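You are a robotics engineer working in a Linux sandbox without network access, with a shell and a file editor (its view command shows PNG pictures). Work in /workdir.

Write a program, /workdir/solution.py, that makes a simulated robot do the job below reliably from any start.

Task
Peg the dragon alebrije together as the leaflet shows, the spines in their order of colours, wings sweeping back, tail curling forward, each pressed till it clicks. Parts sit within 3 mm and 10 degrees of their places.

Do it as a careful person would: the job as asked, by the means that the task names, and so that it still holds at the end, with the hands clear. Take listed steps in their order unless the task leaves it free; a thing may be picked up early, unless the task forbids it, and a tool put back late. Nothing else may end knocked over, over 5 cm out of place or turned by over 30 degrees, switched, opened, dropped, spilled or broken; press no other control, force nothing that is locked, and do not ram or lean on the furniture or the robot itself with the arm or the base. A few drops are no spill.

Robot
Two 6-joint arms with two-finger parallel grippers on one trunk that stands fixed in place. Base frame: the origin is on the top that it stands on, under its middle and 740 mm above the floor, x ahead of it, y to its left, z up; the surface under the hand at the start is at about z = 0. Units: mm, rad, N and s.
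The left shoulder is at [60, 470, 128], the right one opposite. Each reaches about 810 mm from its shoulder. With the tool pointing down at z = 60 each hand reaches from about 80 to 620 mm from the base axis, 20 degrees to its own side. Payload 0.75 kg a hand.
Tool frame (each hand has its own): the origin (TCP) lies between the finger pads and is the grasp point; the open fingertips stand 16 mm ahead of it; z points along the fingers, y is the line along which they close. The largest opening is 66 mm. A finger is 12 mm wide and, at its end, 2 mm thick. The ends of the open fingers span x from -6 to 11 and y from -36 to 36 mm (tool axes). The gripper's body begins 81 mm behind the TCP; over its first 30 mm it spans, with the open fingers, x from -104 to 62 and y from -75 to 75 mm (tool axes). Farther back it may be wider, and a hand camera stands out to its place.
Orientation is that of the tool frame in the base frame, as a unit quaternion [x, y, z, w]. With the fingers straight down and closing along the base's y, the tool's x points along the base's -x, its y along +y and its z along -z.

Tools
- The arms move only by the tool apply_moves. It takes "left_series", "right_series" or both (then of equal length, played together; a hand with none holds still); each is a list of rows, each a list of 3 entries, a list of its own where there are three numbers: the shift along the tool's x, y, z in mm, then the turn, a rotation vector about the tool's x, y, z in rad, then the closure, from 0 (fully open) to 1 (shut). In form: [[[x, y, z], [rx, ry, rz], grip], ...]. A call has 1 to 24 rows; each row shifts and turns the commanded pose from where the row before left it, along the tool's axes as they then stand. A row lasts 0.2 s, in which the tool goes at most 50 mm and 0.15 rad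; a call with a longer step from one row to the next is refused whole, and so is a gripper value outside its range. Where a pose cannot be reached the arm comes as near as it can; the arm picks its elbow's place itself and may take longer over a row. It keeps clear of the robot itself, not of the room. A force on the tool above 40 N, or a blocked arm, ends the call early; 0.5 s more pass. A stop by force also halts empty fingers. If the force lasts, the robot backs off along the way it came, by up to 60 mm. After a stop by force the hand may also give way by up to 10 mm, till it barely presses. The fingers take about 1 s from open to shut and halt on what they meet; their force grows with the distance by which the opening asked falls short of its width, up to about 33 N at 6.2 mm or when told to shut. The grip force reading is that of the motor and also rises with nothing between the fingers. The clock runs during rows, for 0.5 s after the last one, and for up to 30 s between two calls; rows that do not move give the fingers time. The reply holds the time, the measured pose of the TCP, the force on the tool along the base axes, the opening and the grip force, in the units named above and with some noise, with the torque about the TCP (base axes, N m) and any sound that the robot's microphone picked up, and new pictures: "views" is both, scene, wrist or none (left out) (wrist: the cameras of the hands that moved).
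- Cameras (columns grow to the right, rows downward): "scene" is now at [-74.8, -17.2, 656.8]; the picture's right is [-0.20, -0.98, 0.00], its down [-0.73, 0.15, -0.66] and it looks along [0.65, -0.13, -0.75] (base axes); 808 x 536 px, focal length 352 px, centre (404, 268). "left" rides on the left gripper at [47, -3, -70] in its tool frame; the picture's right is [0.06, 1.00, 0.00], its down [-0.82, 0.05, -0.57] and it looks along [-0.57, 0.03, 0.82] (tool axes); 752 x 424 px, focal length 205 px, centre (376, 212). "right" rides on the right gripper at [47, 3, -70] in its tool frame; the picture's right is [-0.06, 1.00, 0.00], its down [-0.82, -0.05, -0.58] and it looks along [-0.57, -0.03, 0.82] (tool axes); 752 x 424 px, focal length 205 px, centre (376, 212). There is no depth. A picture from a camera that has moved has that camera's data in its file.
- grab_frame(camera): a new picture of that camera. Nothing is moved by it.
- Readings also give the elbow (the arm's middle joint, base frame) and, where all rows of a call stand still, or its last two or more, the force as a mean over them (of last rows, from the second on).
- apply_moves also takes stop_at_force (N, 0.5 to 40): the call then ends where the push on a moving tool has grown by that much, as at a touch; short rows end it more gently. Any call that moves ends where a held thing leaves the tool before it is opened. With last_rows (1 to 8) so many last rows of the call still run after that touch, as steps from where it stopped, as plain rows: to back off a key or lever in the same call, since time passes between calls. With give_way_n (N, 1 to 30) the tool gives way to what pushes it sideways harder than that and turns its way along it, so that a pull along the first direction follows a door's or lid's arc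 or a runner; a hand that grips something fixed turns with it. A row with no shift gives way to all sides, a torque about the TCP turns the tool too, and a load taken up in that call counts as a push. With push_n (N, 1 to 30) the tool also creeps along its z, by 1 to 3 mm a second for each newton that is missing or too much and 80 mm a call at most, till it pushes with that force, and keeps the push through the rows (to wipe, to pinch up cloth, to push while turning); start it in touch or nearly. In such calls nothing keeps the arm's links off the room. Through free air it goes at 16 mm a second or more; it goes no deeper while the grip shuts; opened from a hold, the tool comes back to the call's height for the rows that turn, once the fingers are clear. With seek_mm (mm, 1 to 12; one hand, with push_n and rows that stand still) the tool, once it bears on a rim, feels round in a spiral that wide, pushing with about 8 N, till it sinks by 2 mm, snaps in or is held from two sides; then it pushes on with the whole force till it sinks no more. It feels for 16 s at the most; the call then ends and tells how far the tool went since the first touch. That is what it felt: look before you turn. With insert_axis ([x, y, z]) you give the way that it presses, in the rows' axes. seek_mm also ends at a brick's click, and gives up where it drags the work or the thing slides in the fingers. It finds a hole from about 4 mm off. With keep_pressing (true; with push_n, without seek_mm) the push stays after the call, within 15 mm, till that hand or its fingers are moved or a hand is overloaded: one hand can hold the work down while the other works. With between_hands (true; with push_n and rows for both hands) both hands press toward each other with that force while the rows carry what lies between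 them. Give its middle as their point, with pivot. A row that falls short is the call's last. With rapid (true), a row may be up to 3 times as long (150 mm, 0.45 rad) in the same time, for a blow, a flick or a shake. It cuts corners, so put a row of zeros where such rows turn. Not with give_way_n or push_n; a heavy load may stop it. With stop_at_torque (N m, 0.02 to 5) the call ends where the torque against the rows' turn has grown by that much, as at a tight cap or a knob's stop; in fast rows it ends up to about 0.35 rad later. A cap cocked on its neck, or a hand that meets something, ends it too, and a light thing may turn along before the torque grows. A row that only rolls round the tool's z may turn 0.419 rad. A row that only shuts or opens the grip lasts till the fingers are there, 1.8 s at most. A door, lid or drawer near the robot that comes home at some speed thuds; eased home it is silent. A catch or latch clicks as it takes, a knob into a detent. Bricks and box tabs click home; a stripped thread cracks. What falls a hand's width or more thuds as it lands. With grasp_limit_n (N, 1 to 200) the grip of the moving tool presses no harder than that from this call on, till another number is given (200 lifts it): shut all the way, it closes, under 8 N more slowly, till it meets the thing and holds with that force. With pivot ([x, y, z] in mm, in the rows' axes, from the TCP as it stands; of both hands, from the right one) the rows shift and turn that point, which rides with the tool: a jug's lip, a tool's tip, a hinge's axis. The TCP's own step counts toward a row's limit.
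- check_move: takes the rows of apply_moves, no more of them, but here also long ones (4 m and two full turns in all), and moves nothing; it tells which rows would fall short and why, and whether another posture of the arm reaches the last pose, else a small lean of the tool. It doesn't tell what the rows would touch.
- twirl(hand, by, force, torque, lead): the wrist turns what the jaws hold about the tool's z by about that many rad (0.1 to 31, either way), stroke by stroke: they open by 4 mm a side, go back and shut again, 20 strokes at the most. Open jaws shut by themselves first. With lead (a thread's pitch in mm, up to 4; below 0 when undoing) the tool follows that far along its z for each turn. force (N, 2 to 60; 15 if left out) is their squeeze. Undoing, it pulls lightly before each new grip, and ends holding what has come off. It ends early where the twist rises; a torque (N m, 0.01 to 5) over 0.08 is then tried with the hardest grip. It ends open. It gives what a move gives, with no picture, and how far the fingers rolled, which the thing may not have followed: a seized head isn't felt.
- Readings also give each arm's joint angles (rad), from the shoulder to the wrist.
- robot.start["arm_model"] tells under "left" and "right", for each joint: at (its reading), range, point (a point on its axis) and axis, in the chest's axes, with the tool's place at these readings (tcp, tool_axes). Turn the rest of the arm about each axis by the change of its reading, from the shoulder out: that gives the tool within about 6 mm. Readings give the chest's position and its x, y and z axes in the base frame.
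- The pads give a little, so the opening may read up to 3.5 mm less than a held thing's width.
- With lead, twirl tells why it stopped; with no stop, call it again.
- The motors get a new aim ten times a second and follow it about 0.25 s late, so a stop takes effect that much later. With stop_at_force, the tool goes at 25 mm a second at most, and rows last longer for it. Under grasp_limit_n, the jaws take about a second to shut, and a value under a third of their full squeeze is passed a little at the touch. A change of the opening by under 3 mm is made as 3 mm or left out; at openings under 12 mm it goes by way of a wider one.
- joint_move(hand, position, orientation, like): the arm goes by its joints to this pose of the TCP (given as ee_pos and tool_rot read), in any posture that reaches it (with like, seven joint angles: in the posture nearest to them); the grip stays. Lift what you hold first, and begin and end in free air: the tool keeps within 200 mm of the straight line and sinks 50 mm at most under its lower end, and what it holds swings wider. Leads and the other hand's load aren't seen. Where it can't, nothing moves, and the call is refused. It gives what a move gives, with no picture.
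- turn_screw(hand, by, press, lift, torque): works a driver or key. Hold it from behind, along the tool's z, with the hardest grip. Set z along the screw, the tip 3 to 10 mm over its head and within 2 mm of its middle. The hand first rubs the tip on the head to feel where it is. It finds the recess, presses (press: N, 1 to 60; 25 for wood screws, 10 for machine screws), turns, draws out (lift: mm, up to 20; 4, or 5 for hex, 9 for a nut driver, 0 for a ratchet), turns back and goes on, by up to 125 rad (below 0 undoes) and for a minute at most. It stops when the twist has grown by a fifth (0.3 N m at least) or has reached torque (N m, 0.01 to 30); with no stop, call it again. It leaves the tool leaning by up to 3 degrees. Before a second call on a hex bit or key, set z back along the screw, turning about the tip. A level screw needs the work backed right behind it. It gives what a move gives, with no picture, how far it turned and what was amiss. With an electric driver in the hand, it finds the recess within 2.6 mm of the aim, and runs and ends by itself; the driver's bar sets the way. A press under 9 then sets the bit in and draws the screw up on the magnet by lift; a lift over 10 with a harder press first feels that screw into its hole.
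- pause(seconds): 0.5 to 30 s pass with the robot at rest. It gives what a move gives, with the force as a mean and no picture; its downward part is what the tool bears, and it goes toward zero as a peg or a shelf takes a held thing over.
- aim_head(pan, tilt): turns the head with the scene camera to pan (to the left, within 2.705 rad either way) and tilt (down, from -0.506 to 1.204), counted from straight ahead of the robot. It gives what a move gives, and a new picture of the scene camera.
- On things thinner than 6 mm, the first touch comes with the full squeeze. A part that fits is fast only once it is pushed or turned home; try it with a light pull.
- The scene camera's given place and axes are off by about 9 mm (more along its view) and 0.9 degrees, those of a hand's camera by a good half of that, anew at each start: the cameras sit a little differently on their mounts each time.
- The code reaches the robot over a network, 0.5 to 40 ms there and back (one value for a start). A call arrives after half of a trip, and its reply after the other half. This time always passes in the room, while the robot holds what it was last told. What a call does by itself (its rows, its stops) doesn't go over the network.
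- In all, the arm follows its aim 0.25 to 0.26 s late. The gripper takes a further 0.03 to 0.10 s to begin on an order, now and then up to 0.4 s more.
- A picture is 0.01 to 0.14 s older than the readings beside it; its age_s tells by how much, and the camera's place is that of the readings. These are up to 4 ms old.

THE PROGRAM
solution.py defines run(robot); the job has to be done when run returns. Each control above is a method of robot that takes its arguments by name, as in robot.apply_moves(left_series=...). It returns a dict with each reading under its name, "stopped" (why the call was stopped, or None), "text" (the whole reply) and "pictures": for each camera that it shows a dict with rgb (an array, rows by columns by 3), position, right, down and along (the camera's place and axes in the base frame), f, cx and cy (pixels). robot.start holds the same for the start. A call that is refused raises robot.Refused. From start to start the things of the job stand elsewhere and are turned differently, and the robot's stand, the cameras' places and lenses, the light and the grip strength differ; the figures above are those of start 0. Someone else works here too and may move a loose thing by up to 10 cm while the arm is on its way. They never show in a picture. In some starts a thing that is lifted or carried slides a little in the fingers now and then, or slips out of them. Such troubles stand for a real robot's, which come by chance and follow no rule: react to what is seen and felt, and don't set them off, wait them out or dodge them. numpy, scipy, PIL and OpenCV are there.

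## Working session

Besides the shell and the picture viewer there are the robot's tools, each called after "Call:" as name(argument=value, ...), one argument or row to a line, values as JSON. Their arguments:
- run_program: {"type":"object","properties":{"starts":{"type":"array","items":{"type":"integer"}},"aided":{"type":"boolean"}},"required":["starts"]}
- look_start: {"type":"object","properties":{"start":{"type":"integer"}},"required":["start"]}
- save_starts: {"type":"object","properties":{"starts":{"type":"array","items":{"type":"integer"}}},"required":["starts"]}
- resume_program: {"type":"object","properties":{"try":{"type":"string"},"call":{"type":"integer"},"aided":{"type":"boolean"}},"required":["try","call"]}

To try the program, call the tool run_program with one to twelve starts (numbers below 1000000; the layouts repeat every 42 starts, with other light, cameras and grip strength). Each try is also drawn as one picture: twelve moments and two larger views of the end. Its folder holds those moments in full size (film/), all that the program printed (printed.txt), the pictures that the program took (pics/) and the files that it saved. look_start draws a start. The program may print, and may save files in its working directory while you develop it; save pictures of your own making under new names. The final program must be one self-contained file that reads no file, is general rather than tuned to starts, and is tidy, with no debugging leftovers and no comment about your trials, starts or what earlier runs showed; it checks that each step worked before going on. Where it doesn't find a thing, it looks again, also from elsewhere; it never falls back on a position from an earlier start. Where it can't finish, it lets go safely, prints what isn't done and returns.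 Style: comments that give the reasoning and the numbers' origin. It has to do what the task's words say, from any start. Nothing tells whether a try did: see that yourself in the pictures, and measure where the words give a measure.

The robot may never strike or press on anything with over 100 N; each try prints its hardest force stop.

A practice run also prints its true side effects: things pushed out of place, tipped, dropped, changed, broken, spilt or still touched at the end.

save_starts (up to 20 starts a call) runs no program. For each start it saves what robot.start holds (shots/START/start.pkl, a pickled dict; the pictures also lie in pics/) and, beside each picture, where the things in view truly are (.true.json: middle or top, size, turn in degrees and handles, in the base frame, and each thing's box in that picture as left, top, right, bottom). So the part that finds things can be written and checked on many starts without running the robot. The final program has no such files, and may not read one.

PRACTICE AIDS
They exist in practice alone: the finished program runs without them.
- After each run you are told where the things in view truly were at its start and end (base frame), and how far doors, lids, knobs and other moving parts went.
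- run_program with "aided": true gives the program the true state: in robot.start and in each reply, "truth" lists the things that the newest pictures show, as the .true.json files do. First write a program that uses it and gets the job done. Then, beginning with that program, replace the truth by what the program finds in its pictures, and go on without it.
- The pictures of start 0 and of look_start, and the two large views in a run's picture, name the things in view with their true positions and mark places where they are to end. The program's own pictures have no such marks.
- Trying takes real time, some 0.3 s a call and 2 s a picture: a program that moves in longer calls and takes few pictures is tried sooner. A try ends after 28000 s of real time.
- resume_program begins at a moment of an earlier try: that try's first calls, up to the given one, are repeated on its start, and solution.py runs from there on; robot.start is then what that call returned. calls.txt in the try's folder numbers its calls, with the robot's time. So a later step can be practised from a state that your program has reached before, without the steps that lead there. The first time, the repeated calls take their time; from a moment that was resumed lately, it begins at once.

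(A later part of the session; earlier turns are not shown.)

```bash
cd /workdir && sed -n 1,268p src/e_job.py
```

```text
# ---------------------------------------------------------------------------
# The job
# ---------------------------------------------------------------------------

CRUISE = 255.0  # at this height of the TCP, a carried peg passes 20 mm over the finished dragon
# A slot takes a tip from 1.3 mm off. Along the pads (x), where the part can slide, the search goes wider,
# and first toward the head, since a top-heavy part slips toward the tail.
FEELING = ((0, 0), (0, 0), (-2, 0), (2, 0), (-4, 0), (0, 1.6), (0, -1.6), (4, 0),
           (2, 1.6), (-2, -1.6), (2, -1.6), (-2, 1.6), (-6, 0), (6, 0))
FORCES = 8, 13, 18, 24, 30  # N. Pegs differ in what they take; 30 is the most that the robot pushes with
FETCHING = 26  # the opening for a part that has slipped: 7 mm or more to spare on each side
EYE = np.array([47, 0, -70])  # the hand camera's stated place in the tool frame
GAZE = 0.31  # rad from the fingers' line to the free part of the hand's picture


def aim(point, yaw, pitch, distance):
    """Tool pose that shows a point in the free part of the hand's picture, above the fingers."""
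    T = turn(z=yaw) @ DOWN @ turn(y=pitch)
    return shift(*point - carry(T, EYE + distance * np.array([-np.sin(GAZE), 0, np.cos(GAZE)]))) @ T


def gripped(T, grasp, tool):
    """Pose in the tool frame of a part at T on which the fingers have shut, near the meant grasp.

    The pads centre the part and lay it flat; along them it stays as it was.
    """
    return inv(grasp @ from6(to6(inv(T @ grasp) @ tool) * [1, 0, 1, 0, 1, 0]))


class Job:
    def __init__(self, robot):
        self.rig, self.parts = Rig(robot), leaflet_steps()
        self.left, self.right = self.rig.arms
        self.paint = self.leaflet = self.overview = None
        self.bias = np.zeros(2)  # how far the head camera misplaces things
        self.holder = None  # the arm that holds the rump down

    # ----- where things are -----

    def other(self, arm):
        return self.right if arm is self.left else self.left

    def arm_for(self, part):
        return getattr(self, part.hand)

    def on_board(self, board):
        return [p for p in self.parts if p.board == board and p.state == "board"]

    def empty_sockets(self, board):
        return [p.socket for p in self.parts if p.board == board and p.state != "board"]

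    def dragon_balls(self, D, parts=None):
        parts = [p for p in self.parts if p.state in ("slot", "home")] if parts is None else parts
        return np.concatenate([placed(D, DRAGON)] + [placed(p.seated(D), p.balls) for p in parts])

    def board_balls(self, board):
        B = self.rig.place(board)
        return np.concatenate([placed(B, BOARD_BALLS)] + [placed(p.standing(B), p.balls) for p in self.on_board(board)])

    def tall_balls(self):
        return POLE if self.leaflet is None else np.r_[POLE, placed(self.leaflet, LEAFLET)]

    def all_balls(self, arm):
        """All that is in an arm's way; with None, all but the arms."""
        return np.concatenate([self.tall_balls(), self.dragon_balls(self.rig.place("dragon"))]
                              + [self.board_balls(board) for board in ("left board", "right board")]
                              + [arm_balls(other, other.tool()) for other in self.rig.arms if arm not in (None, other)])

    def rough_place(self, view, cues, thing, around, within, swing):
        if thing == "dragon":
            rating, T = search(view, dragon_template(cues), around, within, swing)
        else:
            spots = [(*p.socket, 36) for p in self.on_board(thing)]
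            spots += [(p.socket[0] + 30, p.socket[1], 80) for p in self.on_board(thing) if p.top[1] > 80]
            rating, T = search(view, board_template(cues, np.array(spots).reshape(-1, 3)), around, within, swing)
        dbg('rough', thing, round(rating, 2), T[:2, 3], np.degrees(yaw_of(T)))
        return T if rating > 0.45 else None

    def survey(self):
        """Find everything with the head camera, the arms out of its way."""
        missing, found = {"dragon": 0, "left board": 340, "right board": -340}, {}
        for pan, tilt in ((0, 1.0), (0.5, 0.85), (-0.5, 0.85)):
            picture = self.rig.call("aim_head", pan=pan, tilt=tilt)["pictures"]["scene"]
            view = View(picture, shift(*-self.bias) @ camera_pose(picture))
            cues = Cues(view)
            if pan == 0:
                self.overview = view
                rating, T = search(view, leaflet_template(cues), on_table(450, 0, -np.pi / 2), 280, 1.0)
                self.leaflet = T if rating > 0.25 else self.leaflet
            for thing, y in list(missing.items()):
                # At first a thing may be turned any way; later it has at most been pushed aside.
                around, within, swing = ((on_table(300, y, 0), 300, np.pi) if self.paint is None
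                                         else (self.rig.place(thing), 200, 1.2))
                T = self.rough_place(view, cues, thing, around, within, swing)
                if T is not None:
                    found[thing] = T
                    del missing[thing]
            if not missing:
                return found
        if self.paint is None:
            raise Trouble("not found: " + ", ".join(missing))
        return found

    def observe(self, arm, thing, picture=None):
        """Measure a thing's place in a hand picture. Returns its pose as seen, or None."""
        picture = arm.look() if picture is None else picture
        view, T, spread = arm.view(picture), self.rig.place(thing), self.rig.spread(arm, thing)
        unsure = np.hypot(*spread[:2]) > 25
        if thing != "dragon":
            found = fit_board(view, T, spread, 34 if unsure else 14, self.empty_sockets(thing))
        elif self.paint is not None:
            found = self.paint.fit(view, T, spread, 50 if unsure else 12)
        else:
            found = fit_slots(view, T, spread)
            if found is None and unsure:  # from afar, head and rump look much alike
                found = fit_slots(view, T @ turn(z=np.pi), spread)
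                if found is not None:
                    self.rig.forget(thing, T @ turn(z=np.pi))
        if found is None:
            dbg('NOT SEEN', thing)
            return None
        seen = inv(view.pose) @ found[0]
        flat = self.rig.update(arm, thing, seen, found[1])
        dbg(arm.name, thing, 'innov', d6(inv(T) @ found[0]), flat, '->', self.rig.state[self.rig.THINGS[thing]] * [1, 1, 57.3])
        return arm.camera() @ seen if flat else None

    # ----- getting about -----

    def travel(self, arm, goal, look=False):
        """Up, across and down to a pose, round the leaflet, the pole and the other arm."""
        def raised(T):
            top = arm.towards(T, CRUISE - T[2, 3])
            high = [shift(*-d * arm.outward(T), max(CRUISE - T[2, 3], 0)) @ T for d in range(0, 100, 5)]
            return [top, next((T for T in high if arm.slack(T) > 0), top)]

        if np.linalg.norm(to6(inv(arm.tool()) @ goal) * [1, 1, 0, 100, 100, 100]) < 25:
            return arm.move(goal, look=look).get("pictures", {}).get(arm.name)
        balls, goal = self.all_balls(arm), arm.reading_for(goal)
        up, down = raised(arm.command), raised(goal)[::-1]
        a, b = arm.joints(up[1]), arm.joints(down[0])
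        best = -np.inf, None
        # Ways by one or two corners, each drawn in toward the shoulder.
        for corners in [()] + [((share, radius),) for radius in (400, 330, 260) for share in (0.5, 0.8, 0.2)] + [
                ((0, radius), (1, radius)) for radius in (400, 330, 260)]:
            via = []
            for share, radius in corners:
                q = a + share * (b - a)
                x, y = arm.shoulder[:2] + radius * np.array([np.cos(q[0]), np.sin(q[0])])
                via.append(frame(arm.forward(q)[:3, :3], (x, y, CRUISE)))
            poses = arm.path(up[1], via + down[:1], 40, 0.25) + down[:1]
            room = min(min(clearance(arm, T, balls, arm.opening), 400 * (arm.slack(T) + 0.1)) for T in poses)
            if room > best[0] + 3:
                best = room, via
            if room > 30:
                break
        dbg('  travel', arm.name, goal[:3, 3], 'room', round(best[0]), len(best[1]))
        reply = arm.play(arm.rows(up + best[1] + down + [goal]) + arm.still(1), look=look)
        return reply["pictures"][arm.name] if look else None

    def park(self, arm):
        goal = shift(290, arm.shoulder[1], 300) @ DOWN
        if np.linalg.norm(arm.read[:3, 3] - goal[:3, 3]) > 40:
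            self.travel(arm, goal)

    def look_at(self, arm, point, yaw, pitch, distance):
        """A picture of a point from the free pose that comes nearest to the one asked for."""
        balls = self.all_balls(arm)
        changes = [(0.26 * i, 0.15 * j, 30 * k) for i in range(-11, 13) for j in range(-6, 3) for k in range(3)]
        for turned, tilted, farther in sorted(changes, key=lambda c: 0.4 * abs(c[0]) + abs(c[1]) + c[2] / 150):
            T = aim(point, yaw + turned, pitch + tilted, distance + farther)
            out = np.hypot(*(T[:2, 3] - arm.shoulder[:2]))
            if arm.slack(T) > 0.08 and out > 150 and clearance(arm, T, balls, 66) > 30:
                return self.travel(arm, T, look=True)
        raise Trouble(f"the {arm.name} hand has no place to look from")

    def across(self, arm, T):
        """The hand's yaw that lays a thing's length across the picture, with the camera on the near side."""
        out = np.arctan2(*(T[:2, 3] - arm.shoulder[:2])[::-1])
        return min((yaw_of(T) + side * np.pi / 2 for side in (-1, 1)), key=lambda yaw: abs(wrap(yaw - out)))

    # ----- getting to know the robot and the things -----

    def calibrate(self, rough, aside):
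        """Look at the dragon and its own board with each hand, and learn the arms' errors from that."""
        self.rig.reset()
        for thing, T in rough.items():
            self.rig.forget(thing, T)
        paint, sightings = Paint(), 0
        for arm in sorted(self.rig.arms, key=lambda arm: np.linalg.norm(arm.shoulder - rough["dragon"][:3, 3])):
            board, shots, boards = arm.name + " board", [], []
            # Views from differing sides and slants tell the joints' offsets from the camera's.
            for x, turned, pitch in ((-40, 0, 0.15), (30, 0, 0.15), (-10, -0.5 * arm.side, -0.35)):
                D = self.rig.place("dragon")
                picture = self.look_at(arm, carry(D, [x, 0, 100]), self.across(arm, D) + turned + aside, pitch, 175)
                shots.append((picture, arm.opening))
                seen = self.observe(arm, "dragon", picture)
                if seen is not None:
                    paint.learn(arm.view(picture), seen)
                    sightings += 1
            for turned, pitch, opening in ((0, 0, 66), (np.pi / 2, 0, 40), (0, -0.4, 66)):
                B = self.rig.place(board)
                arm.open_to(opening)
                picture = self.look_at(arm, carry(B, [0, 0, 18]), yaw_of(B) + turned + aside, pitch, 210)
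                shots.append((picture, arm.opening))
                seen = self.observe(arm, board, picture)
                if seen is not None:
                    boards.append((arm.view(picture), seen))
            self.park(arm)
            fingers = find_fingers([(View(picture, arm.mount, arm.zoom), opening) for picture, opening in shots])
            if fingers is None or len(boards) < 2 or sightings < 2:
                raise Trouble(f"the {arm.name} camera did not make out its fingers, its board and the dragon")
            arm.fingers = inv(arm.mount) @ fingers
            dbg('fingers', d6(fingers), 'cal', np.degrees(self.rig.state[arm.errors][:6]))
            if arm is self.left:
                self.sort_spines(boards)
        return paint

    def sort_spines(self, boards):
        """Give each colour the socket in which it stands."""
        shown = np.zeros((7, 7))
        for view, B in boards:
            cues = Cues(view)
            uv = view.project([np.c_[lattice(x + np.arange(-5, 6), y + np.arange(-2, 3)), np.full(55, 40)]
                               for x, y in SPINE_SOCKETS], B)
            shown += [view.sample(uv, np.float32(cues.paint * np.exp(-(cues.hue_off(hue) / 16) ** 2))).mean(1)
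                      for hue in HUES.values()]
        sockets = linear_sum_assignment(shown, maximize=True)[1]
        dbg('colours', sockets, shown[range(7), sockets])
        for part, socket in zip(self.parts, sockets):
            part.socket = SPINE_SOCKETS[socket]

    def has_moved(self, thing, before):
        """Whether a thing looks different in two head pictures taken alike."""
        balls = self.dragon_balls(self.rig.place(thing)) if thing == "dragon" else self.board_balls(thing)
        patch = np.pad(lattice(range(-12, 13, 3), range(-12, 13, 3)), ((0, 0), (0, 1)))
        uv = before.project(balls[::3, None, :3] + patch)
        old, new = (view.sample(uv[before.holds(uv)]) for view in (before, self.overview))
        share = np.mean(np.abs(old - new * old.mean(0) / new.mean(0)).max(1) > 40)
        dbg('changed', thing, round(share, 3))
        return share > 0.05

    def prepare(self):
        """A thing that is moved during the calibration would spoil it, so it is then done again."""
        for arm in self.rig.arms:
            arm.move(shift(290, arm.shoulder[1], 300) @ DOWN)
        rough = self.survey()
        for aside in (0, 0.3, -0.3, 0.6, -0.6):
            before = self.overview
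            try:
                paint = self.calibrate(rough, aside)
            except Trouble as trouble:
                print(trouble)
                dbg('TROUBLE', trouble)
                paint = None
                self.get_clear()
            again = self.survey()
            if paint is not None and not any([self.has_moved(thing, before) for thing in rough]):
                break
            rough = again
        if paint is None:
            raise Trouble("the cameras could not be calibrated")
        self.paint = paint
        self.bias = np.median([T[:2, 3] - self.rig.place(thing)[:2, 3] for thing, T in rough.items()], axis=0)
        if self.leaflet is not None:
            self.leaflet = shift(*-self.bias) @ self.leaflet

    # ----- the dragon's place -----
```

```bash
cd /workdir && sed -n 1,391p src/b_vision.py
```

```text
# ---------------------------------------------------------------------------
# Pictures
# ---------------------------------------------------------------------------


class View:
    """A picture with the pinhole camera that took it (x right, y down, z ahead)."""

    def __init__(self, picture, pose, zoom=1.0):
        self.rgb = np.asarray(picture["rgb"], np.float32)[..., :3]
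        self.pose = pose
        self.f = picture["f"] * zoom
        self.centre = np.array([picture["cx"], picture["cy"]]) - 0.5  # to pixel indices

    def project(self, points, T=np.eye(4)):
        p = carry(inv(self.pose) @ T, points)
        return self.f * p[..., :2] / np.maximum(p[..., 2:], 1.0) + self.centre

    def holds(self, uv, margin=2):
        size = np.array(self.rgb.shape[1::-1])
        return np.all((uv >= margin) & (uv < size - 1 - margin), axis=-1)

    def sample(self, uv, image=None):
        flat = np.asarray(uv, np.float32).reshape(-1, uv.shape[-2], 2)
        image = self.rgb if image is None else image
        out = cv2.remap(image, flat, None, cv2.INTER_LINEAR, borderMode=cv2.BORDER_REPLICATE)
        return out.reshape(uv.shape[:-1] + image.shape[2:])


def camera_pose(picture):
    axes = np.array([picture["right"], picture["down"], picture["along"]], float).T
    return frame(Rotation.from_matrix(axes).as_matrix(), picture["position"])


def fit_pose(view, T, spread, points, uv, normals=None, noise=0.3, start=None):
    """Pose that brings model points onto their pixels, or onto the edges through them.

    T with its spread (6 standard deviations, in its own axes) is what is expected. Returns the
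    pose, each point's miss in px, and the picture's evidence: a 7 x 8 matrix E such that
    |E @ (change of pose, relative change of focal length, 1)| is the misfit in standard deviations.
    """
    def miss(pose, zoom=0.0):
        d = (view.project(points, pose) - view.centre) * (1 + zoom) + view.centre - uv
        return d if normals is None else np.sum(d * normals, axis=1, keepdims=True)

    pose = T if start is None else start
    prior = np.diag(1 / np.asarray(spread, float) ** 2)
    noise *= max(1.0, len(points) / 40) ** 0.5  # close neighbours share their errors
    for scale in (4, 2.5, 1.5, 1, 0.7, 0.7, None):  # a Cauchy weight (px) that narrows as the fit closes in
        r, J = jacobian(lambda v: miss(pose @ from6(v), v[6]).ravel(), np.zeros(7))
        size = np.linalg.norm(r.reshape(len(points), -1), axis=1)
        weight = np.repeat(1 / (noise * np.hypot(1, size / (scale or 0.7))), len(r) // len(points))
        r, J = weight * r, weight[:, None] * J
        if scale is None:
            return pose, size, np.linalg.qr(np.vstack([np.c_[J, r], np.zeros((8, 8))]), mode="r")[:7]
        J = J[:, :6]
        pose = pose @ from6(-np.linalg.solve(J.T @ J + prior, J.T @ r + prior @ to6(inv(T) @ pose)))


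def trace_edge(view, T, a, b, inside, reach, strength):
    """Follow the straight model edge a-b in the picture, at most reach px from its expected place.

    strength(inner colours, outer colours) rates a step from 0 to 1. The line with the best sum
    wins, so wood grain and parts standing in front of the edge do not mislead. Returns the
    model points, their pixels, the edge's normals and the mean rating along the line.
    """
    points = np.linspace(a, b, 60)
    uv = view.project(points, T)
    keep = view.holds(uv, 4) & (carry(inv(view.pose) @ T, points)[:, 2] > 15)
    length = np.linalg.norm(uv[keep][-1] - uv[keep][0]) if keep.sum() > 5 else 0
    if length < 6:
        return np.zeros((0, 3)), np.zeros((0, 2)), np.zeros((0, 2)), 0.0
    stride = max(1, int(2 * keep.sum() / length))
    points, uv = points[keep][::stride], uv[keep][::stride]
    along = (uv[-1] - uv[0]) / np.linalg.norm(uv[-1] - uv[0])
    normal = np.array([-along[1], along[0]])
    normal *= np.sign(normal @ (uv[0] - view.project(np.array(inside, float), T)))
    steps = np.arange(-2 * int(reach) - 8, 2 * int(reach) + 9)  # half pixels
    colours = view.sample(uv[:, None] + 0.5 * steps[:, None] * normal)
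    smooth = ndimage.uniform_filter1d(colours, 3, axis=1)
    rating = strength(smooth[:, :-8], smooth[:, 8:])[:, 4:-4]
    rating = rating * (0.8 + 0.2 * np.tanh(np.abs(smooth[:, 7:-9] - smooth[:, 9:-7]).sum(2) / 60))
    share = (uv - uv[0]) @ along / ((uv[-1] - uv[0]) @ along)
    ends = np.arange(rating.shape[1])
    pairs = np.array([(i, j) for i in ends for j in ends if abs(i - j) <= 4 + 0.25 * length])
    lines = np.rint(pairs[:, :1] * (1 - share) + pairs[:, 1:] * share).astype(int)
    rows = np.arange(len(uv))
    line = lines[np.argmax(rating[rows, lines].sum(1))]
    # The step lies where the colour is half way from the inner to the outer one.
    window = colours[rows[:, None], line[:, None] + 8 + np.arange(-5, 6)]
    inner, outer = window[:, :2].mean(1), window[:, -2:].mean(1)
    span = outer - inner
    mix = np.einsum("nkc,nc->nk", window - inner[:, None], span) / (np.sum(span ** 2, 1)[:, None] + 1e-6)
    offset = 0.5 * (steps[line + 8] + np.sum(0.5 - np.clip(mix[:, 1:-1], 0, 1), axis=1))
    good = rating[rows, line] > 0.35
    return (points[good], (uv + offset[:, None] * normal)[good], np.tile(normal, (good.sum(), 1)),
            rating[rows, line].mean())


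def brightness_step(inner, outer):
    return np.log((inner.sum(-1) + 20) / (outer.sum(-1) + 20))


# Outline of a finger in the tool frame, y counted outward from its gripping face: the tip's
# two inner corners, the end of the far edge, the tip's outer corner, the end of the outer edge.
# Triangulated from hand pictures; it agrees with the stated 12 mm width and 2 mm tip.
FINGER = np.array([[7.1, 0, 15.8], [-2.6, 0, 16], [-11.8, 0, -40], [7.1, 1.7, 15.8], [14, 7.9, -10]])
FINGER_EDGES = ((3, 4, 0.06, 0.9), (0, 1, 0.2, 0.8), (1, 2, 0.05, 0.85))


def finger_edges(opening):
    for side in (-1, 1):
        corners = (FINGER + [0, opening / 2 - 0.5, 0]) * [1, side, 1]
        for i, j, first, last in FINGER_EDGES:
            a, d = corners[i], corners[j] - corners[i]
            yield a + first * d, a + last * d, corners.mean(0)


def darker_inside(inner, outer):
    return np.clip(-brightness_step(inner, outer) / 0.6, 0, 1) * (inner.max(-1) < 110)


def rate_fingers(view, T, edges, shifts, width):
    """For each shift of the tool pose T, how much darker it is so many px inside the edges than outside."""
    soft, rating = cv2.GaussianBlur(view.rgb, (0, 0), 0.375 * width), 0
    for a, b, inside in edges:
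        p, q, c = view.project(np.array([a, b, inside]), T)
        normal = np.array([p[1] - q[1], q[0] - p[0]]) / np.linalg.norm(q - p)
        normal *= width * np.sign(normal @ (p - c))
        uv = view.project(np.linspace(a, b, 5) + shifts[:, None], T)
        rating += darker_inside(view.sample(uv - normal, soft), view.sample(uv + normal, soft)).mean(1)
    return rating


def other_hand(view, T, opening):
    """Pose of the other hand, expected at T, from the V that its near finger shows. The hands disagree by some 5 mm."""
    half = (FINGER[[4, 3]] + [0, opening / 2, 0]) * [1, np.sign(carry(inv(T), view.pose[:3, 3])[1]), 1]
    corners = np.r_[half, [4.5, 0, 0] + half[::-1] * [-1, 1, 1]]
    edges = [(0.9 * a + 0.1 * b, 0.1 * a + 0.9 * b, corners.mean(0)) for a, b in zip(corners, corners[1:])]
    shifts = np.insert(lattice(*[np.arange(-10, 10.1, 0.5)] * 2), 1, 0, axis=1)
    rating = rate_fingers(view, T, edges, shifts, 1.5)
    dbg('  finger', rating.max(), shifts[rating > rating.max() - 0.2].mean(0), shifts[rating > rating.max() - 0.2].std(0))
    return T @ shift(*shifts[rating > rating.max() - 0.2].mean(0)) if rating.max() > 1.8 else T


def find_fingers(shots):
    """Pose of the fingers in the tool frame that the camera data name, from (view, opening) pairs.

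    The camera's stated place is off by up to about a centimetre, far more than a slot forgives.
    """
    axis = np.arange(-21, 21.1, 1.5)
    tries = np.stack(np.meshgrid(axis, axis, axis), -1).reshape(-1, 3)
    # Several backgrounds are needed, since a dark one hides the fingers.
    rating = sum(rate_fingers(view, np.eye(4), finger_edges(opening), tries, 4) for view, opening in shots)
    T = shift(*tries[np.argmax(rating)])
    for reach in (8, 3):
        found = [trace_edge(v, T, a, b, c, reach, darker_inside) for v, w in shots for a, b, c in finger_edges(w)]
        found = [f if f[3] > 0.55 else (f[0][:0], f[1][:0], f[2][:0], 0) for f in found]
        clear = np.array([f[3] > 0 for f in found]).reshape(len(shots), -1)
        if not clear.any(0).all():  # each of the six edges has to show in some picture
            return None
        points, uv, normals = (np.concatenate([f[k] for f in found]) for k in range(3))
        T, miss, _ = fit_pose(shots[-1][0], np.eye(4), [6, 6, 6, 0.004, 0.004, 0.004], points, uv, normals, 0.4, T)
    return T if np.mean(miss < 1) > 0.7 else None


# ---------------------------------------------------------------------------
# The drying boards
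# ---------------------------------------------------------------------------

BOARD = np.array([[-100, -60, 18], [100, -60, 18], [100, 60, 18], [-100, 60, 18]], float)


def yellowness(rgb):
    """About 0.045 higher on the pale boards than on the oak top, whatever the light and shade."""
    return np.log(rgb + 8) @ np.array([-0.62, 1.0, -0.38], np.float32)


def wooden(rgb):
    """Whether colours are those of wood, as against the black fingers, the paint and the wall."""
    red, green, blue = np.moveaxis(rgb, -1, 0)
    return (red > np.maximum(green, 60)) & (green > 1.1 * blue) & (blue > 0.35 * red)


def find_holes(view, surround):
    """Centres of small black blobs in a plain ring; surround is a map that is light on that ring."""
    grey, colourful = view.rgb.mean(2), np.ptp(view.rgb, axis=2)
    light = cv2.dilate(cv2.GaussianBlur(surround, (0, 0), 0.8), np.ones((15, 15), np.uint8))
    dark = (grey < 0.5 * light) & (colourful < 0.3 * light) & (light > 70)
    _, labels, boxes, _ = cv2.connectedComponentsWithStats(dark.astype(np.uint8), connectivity=4)
    square, centres = np.ones((3, 3), np.uint8), []
    for label, (x, y, w, h, area) in enumerate(boxes):
        if label == 0 or not 8 <= area <= 1500 or not view.holds(np.array([[x, y], [x + w, y + h]]), 4).all():
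            continue
        box = np.s_[y - 4:y + h + 4, x - 4:x + w + 4]
        blob = (labels[box] == label).astype(np.uint8)
        grown = cv2.dilate(blob, square)
        ring = cv2.dilate(grown, square) > grown
        level = np.median(light[box][blob > 0])
        if np.mean(surround[box][ring] > 0.68 * level) < 0.8 or np.percentile(grey[box][blob > 0], 25) > 0.35 * level:
            continue
        rim, black = np.median(grey[box][ring]), np.percentile(grey[box][blob > 0], 40)
        weight = np.maximum(np.clip((rim - grey[box]) / (rim - black), 0, 1) * grown, cv2.erode(blob, square))
        centres.append(np.array(ndimage.center_of_mass(weight))[::-1] + [x - 4, y - 4])
    return np.array(centres).reshape(-1, 2)


def fit_board(view, T, spread, reach, sockets):
    """Pose of a board from the four edges of its top and its empty sockets, or None where too little is seen."""
    holes = find_holes(view, view.rgb.mean(2))
    inner = np.stack(np.meshgrid(np.linspace(-85, 85, 12), np.linspace(-48, 48, 8), [18]), -1).reshape(-1, 3)
    pose = T
    for reach in (reach, max(3, reach / 3), 3):
        uv = view.project(inner, pose)
        top = view.sample(uv)
        top = top[view.holds(uv) & wooden(top)]  # fingers and parts may hide most of it
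        if len(top) < 8:
            return None
        wood, level = np.median(yellowness(top)), np.median(top.sum(1))
        eye = carry(inv(pose), view.pose[:3, 3])
        found = []
        for a, b in zip(BOARD, np.roll(BOARD, -1, axis=0)):
            side_shows = (eye - a)[:2] @ (a + b)[:2] > 4 * np.linalg.norm((a + b)[:2])

            def strength(inner, outer):
                lighter = np.clip(brightness_step(inner, outer) / 0.2, -0.5, 1)
                paler = np.clip((yellowness(inner) - yellowness(outer)) / 0.035, -0.5, 1)
                # Where the side shows, its lower edge makes a second step, but from a darker tone.
                tone = inner.sum(2) / (inner.sum(2).max(1, keepdims=True) + 1)
                rating = lighter * tone if side_shows else 0.6 * paler + 0.4 * lighter
                limit = np.where(inner[..., 0] > 240, 0.09, 0.035)  # overexposure shifts the colour
                plain = (np.abs(yellowness(inner) - wood) < limit) & (np.abs(yellowness(outer) - wood) < 0.11)
                return rating * plain * (brightness_step(inner, outer) < 1.3) * (inner.sum(2) > 0.4 * level)

            found.append(trace_edge(view, pose, a, b, (0, 0, 18), reach, strength))
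        found = [f for f in found if f[3] > 0.15 and len(f[0]) > 6]
        for socket in sockets:  # each counts as much as a short edge, in both directions
            distance = np.linalg.norm(holes - view.project(np.array([*socket, 18.0]), pose), axis=1)
            if np.any(distance < reach):
                found.append((np.tile([*socket, 18.0], (16, 1)), np.tile(holes[distance.argmin()], (16, 1)),
                              np.tile(np.eye(2), (8, 1))))
        if len(found) < 2:
            return None
        points, uv, normals = (np.concatenate([f[k] for f in found]) for k in range(3))
        pose, miss, evidence = fit_pose(view, T, spread, points, uv, normals, 0.4, pose)
    close = points[miss < 1]
    long_edges, ends = np.sum(np.abs(close[:, 1]) > 59.9), np.sum(np.abs(close[:, 0]) > 99.9)
    on_sockets = len(close) - long_edges - ends
    enough = long_edges + on_sockets / 2 > 15 and ends + on_sockets > 8 and long_edges + ends > 15
    return (pose, evidence) if enough and len(close) > 0.7 * len(points) else None


def stands_out(view, T):
    """How much paler the wood is just inside a board's outline at pose T than just outside it."""
    points = lattice(range(-112, 113, 2), range(-72, 73, 2))
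    beyond = np.maximum(np.abs(points[:, 0]) - 100, np.abs(points[:, 1]) - 60)
    uv = view.project(np.c_[points, np.full(len(points), 18)], T)
    colours = view.sample(uv)
    wood = view.holds(uv) & wooden(colours)
    inside, outside = (yellowness(colours[wood & band]) for band in ((beyond < -3) & (beyond > -12), beyond > 3))
    return np.median(inside) - np.median(outside) if min(len(inside), len(outside)) > 30 else 0.0


# ---------------------------------------------------------------------------
# The dragon's body: origin on the table under its middle, x toward the tail.
# All figures are triangulated from hand pictures and scaled to its 321 x 124 mm.
# ---------------------------------------------------------------------------

SLOTS = np.array([[-38 + 24.5 * k, 0, z] for k, z in enumerate([84.6, 87.2, 87.8, 87.7, 86.8, 85.0, 82.4])]
                 + [[-122, -13.5, 118.9], [-122, 13.5, 118.9], [-86, -20, 122.4], [-86, 20, 122.4],
                    [140, 0, 77.7], [-13.5, -29, 83.7], [-13.5, 29, 83.7]])
# Cross sections: x, half width, height of the ridge. The neck lies between -69 and -58.
SECTIONS = np.array([
    [-160, 12, 104.3], [-143, 21, 111.7], [-122, 29, 119.6], [-90, 33, 124.2], [-76, 32, 122.8],
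    [-69, 28, 120.9], [-58, 24, 81.8], [-38, 34, 85.0], [-12, 41, 87.5], [25, 43.5, 88.0],
    [60, 41, 86.9], [90, 36, 84.6], [120, 29, 81.0], [145, 20, 76.9], [158, 13, 72.7]])


def upper_side(x, y):
    """Points of the dragon's upper side, and whether they lie on its well-measured middle part."""
    width, ridge = (np.interp(x, SECTIONS[:, 0], SECTIONS[:, k]) for k in (1, 2))
    u = np.minimum(np.abs(y) / width, 1)
    z = ridge - width * (np.where(x < -63, 0.05, 0.11) * u ** 2 + 0.3 * u ** 6)
    return np.stack([x, y, z], -1), (u < 0.86) & (np.abs(x) < 157) & ((x < -70) | (x > -56))


def fit_slots(view, T, spread):
    """Pose of the bare dragon from the pattern of its slots, or None."""
    seen = find_holes(view, view.rgb.min(2))  # the slots have cream rings
    if len(seen) < 8:
        return None

    def pair(uv, limit):
        distance = np.linalg.norm(uv[:, None] - seen, axis=2)
        near = distance.min(1) < limit
        return near, seen[distance.argmin(1)[near]]

    tries = [T @ on_table(x, y, a) for x in range(-32, 33, 4) for y in range(-32, 33, 4)
             for a in np.radians(range(-12, 13, 3))]
    uv = np.array([view.project(SLOTS, t) for t in tries])
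    rating = np.exp(-(np.linalg.norm(uv[:, :, None] - seen, axis=3).min(2) / 7) ** 2).sum(1)
    best = None
    for index in np.argsort(-rating)[:8]:
        pose = tries[index]
        for limit in (11, 7, 4):
            near, pixels = pair(view.project(SLOTS, pose), limit)
            if near.sum() < 6:
                break
            pose, miss, evidence = fit_pose(view, T, spread, SLOTS[near], pixels, None, 0.15, pose)
        else:
            count = np.sum(miss < 1)
            if count >= 9 and (best is None or count > best[0]):
                best = count, pose, evidence
    return best and best[1:]


class Paint:
    """The dragon's painted pattern as seen from above, learnt while its slots are still empty.

    Later pictures show few free slots; the pattern still gives the whole pose.
    """
    CELL = 0.7  # mm, about what a pixel of a hand camera covers at work

    def __init__(self):
        self.points, self.valid = upper_side(*self.grid(0))
        self.colour = np.zeros(self.points.shape, np.float32)
        self.weight = np.zeros(self.valid.shape, np.float32)

    def grid(self, border):
        return np.meshgrid(self.CELL * np.arange(-230 - border, 231 + border),
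                           self.CELL * np.arange(-60 - border, 61 + border))

    def learn(self, view, T):
        uv = view.project(self.points, T)
        ray = carry(inv(T), view.pose[:3, 3]) - self.points
        steep = np.clip(ray[..., 2] / np.linalg.norm(ray, axis=2), 0, 1)
        black = cv2.morphologyEx((view.rgb.max(2) < 85).astype(np.uint8), cv2.MORPH_OPEN, np.ones((5, 5)))
        _, labels, boxes, _ = cv2.connectedComponentsWithStats(black)
        fingers = cv2.dilate(black * (boxes[labels, 4] > 2000).astype(np.uint8), np.ones((9, 9)))
        weight = view.holds(uv) * (view.sample(uv, fingers) == 0) * steep ** 10 * (steep > 0.6)
        self.colour += view.sample(uv) * weight[..., None]
        self.weight += weight

    def match(self, view, T, reach):
        """Patches of the pattern, and the pixels where they show within reach mm of pose T."""
        half, border = 10, int(reach / self.CELL) + 1
        pattern = self.colour / (self.weight[..., None] + 1e-9)
        x, y = self.grid(border)
        # The step down at the neck would tear the picture apart, so head and back are unrolled separately.
        unrolled = []
        for low, high in ((-157, -70), (-56, 157)):
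            surface = upper_side(np.clip(x, low, high), y)[0]
            surface[..., 0] = x
            uv = view.project(surface, T)
            unrolled.append((uv, view.sample(uv), view.holds(uv, 14)))
        usable = ndimage.uniform_filter((self.valid & (self.weight > 1e-3)).astype(float), 2 * half + 1) > 0.9
        points, pixels = [], []
        for i in range(half, usable.shape[0] - half, 9):
            for j in range(half, usable.shape[1] - half, 9):
                uv, image, shown = unrolled[int(self.points[i, j, 0] > -63)]
                patch = pattern[i - half:i + half + 1, j - half:j + half + 1]
                if not usable[i, j] or not shown[i + border, j + border] or patch.std((0, 1)).max() < 25:
                    continue
                size = half + 2 * border + 1
                score = cv2.matchTemplate(image[i - half:i + size, j - half:j + size], patch, cv2.TM_CCOEFF_NORMED)
                r, c = np.unravel_index(np.argmax(score), score.shape)
                if score[r, c] < 0.8 or not (0 < r < 2 * border and 0 < c < 2 * border):
                    continue
                peak = [k + 0.5 * (s[0] - s[2]) / (s[0] - 2 * s[1] + s[2] - 1e-9)
                        for k, s in ((i + r, score[r - 1:r + 2, c]), (j + c, score[r, c - 1:c + 2]))]
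                points.append(self.points[i, j])
                pixels.append([ndimage.map_coordinates(uv[..., k], np.c_[peak], order=1)[0] for k in (0, 1)])
        return np.array(points).reshape(-1, 3), np.array(pixels).reshape(-1, 2)

    def fit(self, view, T, spread, reach):
        pose = T
        for reach in (reach, 4, 2):
            points, pixels = self.match(view, pose, reach)
            if len(points) < 10:
                return None
            if reach > 4:  # start from the shift that most patches agree on
                moved = pixels - view.project(points, pose)
                agree = np.linalg.norm(moved[:, None] - moved, axis=2) < 0.5 * reach
                chosen = agree[np.argmax(agree.sum(1))]
                points, pixels = points[chosen], pixels[chosen]
            pose, miss, evidence = fit_pose(view, T, spread, points, pixels, None, 0.4, pose)
        # The rings along the back all look alike, so only patches off that row vouch for the place.
        telling = (np.abs(points[:, 1]) > 11) | (np.abs(points[:, 0] - 36) > 88)
        return (pose, evidence) if np.mean(miss < 1.2) > 0.6 and np.sum(miss[telling] < 1.2) > 10 else None
```

```bash
cd /workdir && cat src/c_rig.py; cat dev/mk.sh; cat dev/final.sh
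```

```text
# ---------------------------------------------------------------------------
# The arms, and what is learnt about their errors
# ---------------------------------------------------------------------------


class Trouble(Exception):
    """A step did not go as planned; the job looks round and takes it up again."""


class Refusal(Trouble):
    """The robot has refused a call; nothing has moved."""


class Rattle(Trouble):
    """A call has ended because something came loose from the fingers."""


class Arm:
    """One arm. Its "read" poses are those of the motors; "true" ones are corrected by the cameras."""

    def __init__(self, rig, name, first):
        start = rig.robot.start
        model = start["arm_model"][name]
        points = np.array(model["point"], float)
        self.rig, self.name = rig, name
        self.side = 1 if name == "left" else -1
        # Its share of the filter: 6 joint offsets, the foot's tilt, the camera's mount and its lens.
        self.errors = slice(first, first + 15)
        self.shoulder = points[1] + start["chest position"]
        self.upper, self.fore = np.linalg.norm(points[3] - points[1]), np.linalg.norm(points[5] - points[3])
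        self.hand = np.linalg.norm(model["tcp"] - points[5])
        upper = points[3] - points[1]
        self.crank = np.arctan2(upper @ np.cross(model["axis"][1], [0, 0, 1]), upper[2]) - model["at"][1]
        self.take(start)
        self.command, self.grip, self.lags = self.read, 0.0, []
        self.mount = inv(self.read) @ camera_pose(start["pictures"][name])
        self.fingers = inv(self.mount)  # in the camera's frame

    def take(self, reply):
        axes = Rotation.from_quat(reply[self.name + "_tool_rot"]).as_matrix()
        self.read = frame(axes, reply[self.name + "_ee_pos"])
        self.opening, self.angles = reply[self.name + "_grip_width"], list(reply[self.name + "_joint angles"])
        self.force = np.array(reply.get(self.name + "_mean force", reply[self.name + "_force"]), float)

    def forward(self, q):
        T = shift(*self.shoulder) @ turn(z=q[0]) @ turn(y=q[1] + self.crank) @ shift(z=self.upper)
        T = T @ turn(y=q[2] - self.crank) @ shift(z=self.fore)
        return T @ turn(z=q[3]) @ turn(y=q[4]) @ turn(z=q[5]) @ shift(z=self.hand)

    def joints(self, T):
        """Elbow-up joint angles for a pose or a stack of them; beyond reach, those of the stretched arm."""
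        x, y, z = np.moveaxis(T[..., :3, 3] - self.hand * T[..., :3, 2] - self.shoulder, -1, 0)
        bend = (x * x + y * y + z * z - self.upper ** 2 - self.fore ** 2) / (2 * self.upper * self.fore)
        azimuth, bend = np.arctan2(y, x), np.arccos(np.clip(bend, -1, 1))
        at_shoulder = np.arctan2(self.fore * np.sin(bend), self.upper + self.fore * np.cos(bend))
        lean = np.arctan2(np.hypot(x, y), z) - at_shoulder
        # The rows of the tool's axes, turned back through the waist and then through the forearm's slope.
        u, v, w = np.moveaxis(T[..., :3, :3], (-2, -1), (0, 1))
        u, v = np.cos(azimuth) * u + np.sin(azimuth) * v, np.cos(azimuth) * v - np.sin(azimuth) * u
        u, w = np.cos(lean + bend) * u - np.sin(lean + bend) * w, np.cos(lean + bend) * w + np.sin(lean + bend) * u
        return np.array([azimuth, lean - self.crank, bend + self.crank, np.arctan2(v[2], u[2]),
                         np.arccos(np.clip(w[2], -1, 1)), np.arctan2(w[1], -w[0])])

    def slack(self, T):
        """Least room (rad) to a joint's limit, the stretched elbow or the straight wrist."""
        q = (self.joints(T).T - self.rig.state[self.errors][:6]).T
        return np.min([q[1] + 1.8, 1.22 - q[1], q[2] - 0.4, 3.1 - q[2], 2.0 - abs(q[3]),
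                       q[4] - 0.15, 2.199 - q[4], 3.05 - abs(q[5])], axis=0)

    def camera(self, read=None, state=None):
        read = self.read if read is None else read
        error = (self.rig.state if state is None else state)[self.errors]
        q, foot = self.joints(read), shift(*self.shoulder) @ turn(*error[6:8]) @ shift(*-self.shoulder)
        return foot @ self.forward(q + error[:6]) @ inv(self.forward(q)) @ read @ self.mount @ from6(error[8:14])

    def tool(self, read=None):
        return self.camera(read) @ self.fingers

    def reading_for(self, target):
        read = target
        for _ in range(3):
            read = read @ inv(self.tool(read)) @ target
        return read

    def view(self, picture):
        return View(picture, self.camera(), self.zoom)

    def own_view(self, picture):
        """The picture as a view in the tool frame."""
        return View(picture, inv(self.fingers), self.zoom)

    @property
    def zoom(self):
        return 1 + self.rig.state[self.errors][-1]

    def outward(self, T):
        """The level direction from the shoulder to a pose."""
        way = T[:2, 3] - self.shoulder[:2]
        return way / np.linalg.norm(way)

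    def links(self, T):
        """Shoulder, elbow and wrist."""
        azimuth, lean = self.joints(T)[:2] + [0, self.crank]
        up = np.array([np.cos(azimuth) * np.sin(lean), np.sin(azimuth) * np.sin(lean), np.cos(lean)])
        return np.array([self.shoulder, self.shoulder + self.upper * up, carry(T, [0, 0, -self.hand])])

    def path(self, start, goals, stride=30.0, swing=0.13):
        """Poses along straight lines through the goals; the wrist turns the way that its joints allow."""
        poses = []
        for goal in goals:
            q0, q1, way = self.joints(start), self.joints(goal), goal[:3, 3] - start[:3, 3]
            direct = to6(inv(start) @ goal)
            by_joints = max(np.linalg.norm(direct[3:]), abs(q1[5] - q0[5])) > 0.6

            def between(share):
                T = self.forward(q0 + share * (q1 - q0)) if by_joints and share < 1 else start @ from6(share * direct)
                return frame(T[:3, :3], start[:3, 3] + share * way)

            probe = [between(s) for s in np.linspace(0, 1, 7)]
            turning = 6 * max(np.linalg.norm(to6(inv(a) @ b)[3:]) for a, b in zip(probe, probe[1:]))
            count = int(np.ceil(max(np.linalg.norm(way) / stride, turning / swing) - 0.01))
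            poses += [between(k / count) for k in range(1, count + 1)]
            start = goal
        return poses

    def rows(self, goals, stride=30.0, swing=0.13):
        rows, here = [], self.command
        for pose in self.path(here, goals, stride, swing):
            wrist = carry(pose, [0, 0, -self.hand]) - self.shoulder
            beyond = max(1 - (self.upper + self.fore - 4) / np.linalg.norm(wrist), 0)  # the elbow stays a little bent
            step = to6(inv(here) @ shift(*-beyond * wrist) @ pose)
            step[:3] = step[:3].round(1)  # as the robot rounds them
            rows.append([step[:3].tolist(), step[3:].tolist(), self.grip])
            here = here @ from6(step)
        return rows

    def still(self, count):
        return [[[0, 0, 0], [0, 0, 0], self.grip] for _ in range(count)]

    def play(self, rows, look=False, **options):
        """Send rows, 24 to a call."""
        for k in range(0, len(rows), 24):
            views = "wrist" if look and k + 24 >= len(rows) else "none"
            reply = self.rig.call("apply_moves", views=views, **{self.name + "_series": rows[k:k + 24]}, **options)
            for row in rows[k:k + 24]:
                self.command = self.command @ from6(row[0] + row[1])
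            self.heed(reply)
            if "out of reach" in reply["text"]:
                self.by_joints(self.read)  # rows count from the command, which is no longer known
                raise Trouble(f"the {self.name} arm fell short")
        return reply

    def heed(self, reply):
        """After a stop, the robot's command is where the tool is."""
        if reply["stopped"]:
            self.command = self.read
            kind = Rattle if "left the tool" in reply["stopped"] else Trouble
            raise kind(f"the {self.name} arm was stopped ({reply['stopped']})")

    def move(self, *targets, stride=30.0, rest=1, **options):
        return self.play(self.rows([self.reading_for(t) for t in targets], stride) + self.still(rest), **options)

    def shove(self, commands):
        """Go slowly through poses. A thing that rattles in the half-open fingers ends a call; then go on from there."""
        poses = self.path(self.command, commands, 8, 0.05)
        while poses:
            try:
                return self.play(self.rows(poses, 12, 0.1) + self.still(1))
            except Rattle:
                poses = poses[np.argmin([np.linalg.norm((T - self.read)[:2, 3]) for T in poses]) + 1:]

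    def jump(self, command):
        """A short move, by the joints: that repeats to 0.2 mm, while rows scatter by a millimetre."""
        try:
            self.by_joints(command)
        except Refusal:  # close to the arm's own foot, only rows are taken
            dbg('REFUSED', command[:3, 3])
            self.play(self.rows([command]) + self.still(1))

    def by_joints(self, command):
        command = frame(command[:3, :3], command[:3, 3].round())  # the robot takes whole millimetres
        reply = self.rig.call("joint_move", hand=self.name, position=command[:3, 3].tolist(), like=self.angles,
                              orientation=Rotation.from_matrix(command[:3, :3]).as_quat().round(4).tolist())
        self.command = command
        self.heed(reply)

    def lag(self):
        return wrap(self.joints(self.command) - self.joints(self.read))

    def lower(self, command):
        """Come down on a pose from above and from one side, so that friction leaves the same lag each time."""
        x, y = self.outward(command)
        self.jump(shift(3 * y, -3 * x, 16) @ command)
        self.jump(command)

    def hover(self, target, point, within):
        """Bring the tool to a true pose, with its given point (tool frame) less than so many mm off sideways."""
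        # Friction leaves the tool up to 2 cm high or low, mostly as it did at the last hover near here.
        # Where it hangs clearly lower now, that is the safer guess.
        read, goal = self.reading_for(target), carry(target, point)
        log = []  # dbg(
        q = self.joints(read)
        last = next((lag for place, lag in self.lags[::-1] if np.linalg.norm(place - goal) < 60), self.lag())
        as_then, as_now = (self.forward(q + lag) @ inv(self.forward(q)) @ read for lag in (last, self.lag()))
        command, touches = as_now if as_now[2, 3] > as_then[2, 3] + 7 else as_then, 0
        for attempt in range(7):
            self.lower(command)
            error, tilt = goal - carry(self.tool(), point), to6(target @ inv(self.tool()))[3:]
            log.append(error.round(1).tolist())  # dbg(
            touches += self.force[2] > 13  # friction alone reads about 5 N
            allowed = 14 if attempt or touches else 24  # at first, the guess may be what is wrong
            if np.linalg.norm(error) > allowed or np.linalg.norm(tilt) > 0.09 or touches > 2:
                raise Trouble(f"something is in the {self.name} hand's way")
            if attempt < 2 and np.linalg.norm(tilt) > 0.012:
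                command = frame(turn(*tilt)[:3, :3] @ command[:3, :3],
                                self.command[:3, 3] + target[:3, 3] - self.tool()[:3, 3])
            elif np.linalg.norm(error[:2]) < within + 0.05 * attempt and -2.2 < error[2] < 1.5:
                break
            else:
                command = shift(*error) @ (self.command if attempt < 3 else command)
        self.lags.append((goal, self.lag()))
        dbg('  hover', log, np.degrees(tilt))

    def rise(self, height, **options):
        """Straight up after a descent: shoulder, elbow and wrist first turn back through their friction."""
        q = self.joints(self.command)
        self.jump(shift(z=4) @ self.forward(q + [0, -0.015, -0.018, 0, 0.008, 0]) @ inv(self.forward(q)) @ self.command)
        self.jump(shift(z=14) @ self.command)
        return self.play(self.rows([self.towards(self.command, height - 18)], 20) + self.still(1), **options)

    def towards(self, T, height):
        """The pose so much higher, or as high as the arm reaches straight above it."""
        return next((shift(z=z) @ T for z in np.arange(height, 0, -5) if self.slack(shift(z=z) @ T) > 0), T)

    def open_to(self, width, **options):
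        self.grip = float(np.clip(1 - width / 66, 0, 1))
        try:
            return self.play(self.still(2), **options)
        except Rattle:
            return self.play(self.still(2), **options)

    def look(self):
        return self.play(self.still(1), look=True)["pictures"][self.name]


class Rig:
    """The robot, with a Kalman filter over its errors and the places of the things on the table."""
    THINGS = {"dragon": slice(30, 33), "left board": slice(33, 36), "right board": slice(36, 39)}

    def __init__(self, robot):
        self.robot, self.clicked = robot, False
        self.left, self.right = self.arms = Arm(self, "left", 0), Arm(self, "right", 15)
        self.reset()

    def reset(self):
        self.state = np.zeros(39)
        # The stated errors: a few degrees over the joints, half a degree and some mm in a camera's mount.
        arm = [0.015, 0.015, 0.015, 0.03, 0.03, 0.04] + [0.007] * 2 + [7] * 3 + [0.006] * 3 + [0.008]
        self.covariance = np.diag(np.array(arm * 2 + [30, 30, 0.2] * 3, float) ** 2)

    def call(self, name, **arguments):
        try:
            reply = getattr(self.robot, name)(**arguments)
        except self.robot.Refused as refusal:
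            raise Refusal(f"the robot refused a move ({refusal})") from None
        self.clicked |= "snap" in reply["text"]
        for arm in self.arms:
            if arm.name + "_ee_pos" in reply:
                arm.take(reply)
        return reply

    def place(self, thing):
        return on_table(*self.state[self.THINGS[thing]])

    def forget(self, thing, T=None):
        """Treat a thing as moved, to T if that is given."""
        part = self.THINGS[thing]
        if T is not None:
            self.state[part] = T[0, 3], T[1, 3], yaw_of(T)
        self.covariance[part, :] = self.covariance[:, part] = 0
        self.covariance[part, part] = np.diag([30.0, 30.0, 0.2]) ** 2

    def touch(self, thing):
        """A thing that was touched may have slid by a few millimetres."""
        part = self.THINGS[thing]
        self.covariance[part, part] += np.diag([2.0, 2.0, 0.015]) ** 2

    def update(self, eye, thing, seen, evidence):
        """Take in a thing's pose as seen in the frame of a camera.

        Returns False where it fits no flat place on the table, as when the thing is tilted.
        """
        part, zoom, size = self.THINGS[thing], eye.zoom, len(self.state)

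        def misfit(x):
            change = to6(inv(eye.camera(state=x) @ from6(x[size:]) @ seen) @ on_table(*x[part]))
            return evidence @ np.r_[change, (1 + x[eye.errors][-1]) / zoom - 1, 1]

        # A single camera pose scatters by about 0.3 mm and 0.1 degrees round the model.
        scatter = np.diag([0.35] * 3 + [0.002] * 3) ** 2
        for moved in (False, True):
            if moved:
                self.forget(thing, eye.camera() @ seen)
            x = self.state
            for _ in range(2):
                r, J = jacobian(misfit, np.r_[x, np.zeros(6)])
                H = J[:, :size]
                r = r + H @ (self.state - x)
                S = H @ self.covariance @ H.T + J[:, size:] @ scatter @ J[:, size:].T + np.eye(7)
                gain = self.covariance @ H.T @ np.linalg.inv(S)
                x = self.state - gain @ r
            if r @ np.linalg.solve(S, r) < 27:  # chi-square of 7 values, passed once in 3000
                self.state, self.covariance = x, self.covariance - gain @ S @ gain.T
                return True
        return False

    def spread(self, eye, thing):
        """Standard deviations of a thing's expected pose before a camera, allowing for a small push."""
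        part, T = self.THINGS[thing], inv(eye.camera()) @ self.place(thing)
        _, J = jacobian(lambda x: to6(inv(eye.camera(state=x) @ T) @ on_table(*x[part])), self.state)
        return np.sqrt(np.diag(J @ self.covariance @ J.T) + np.array([8, 8, 0.7, 0.004, 0.004, 0.05]) ** 2)


#!/bin/bash
# mk.sh [exp.py] : debug build
cd /workdir; cat src/a_geom.py src/b_vision.py src/b2_survey.py src/c_rig.py src/d_room.py src/e_job.py "$@" dev/dbg.py > solution.py; python3 -m py_compile solution.py
#!/bin/bash
# final build: sources without the debug lines -> $1 (default solution.py)
cd /workdir; python3 - "${1:-solution.py}" <<'P'
import sys
parts=[open('src/'+f+'.py').read() for f in('a_geom','b_vision','b2_survey','c_rig','d_room','e_job')]
s='\n\n\n'.join(''.join(l for l in p.splitlines(True) if 'dbg(' not in l).strip('\n') for p in parts)+'\n'
open(sys.argv[1],'w').write(s);compile(s,'x','exec');print(len(s.splitlines()),'lines, longest',max(map(len,s.splitlines())))
P
```

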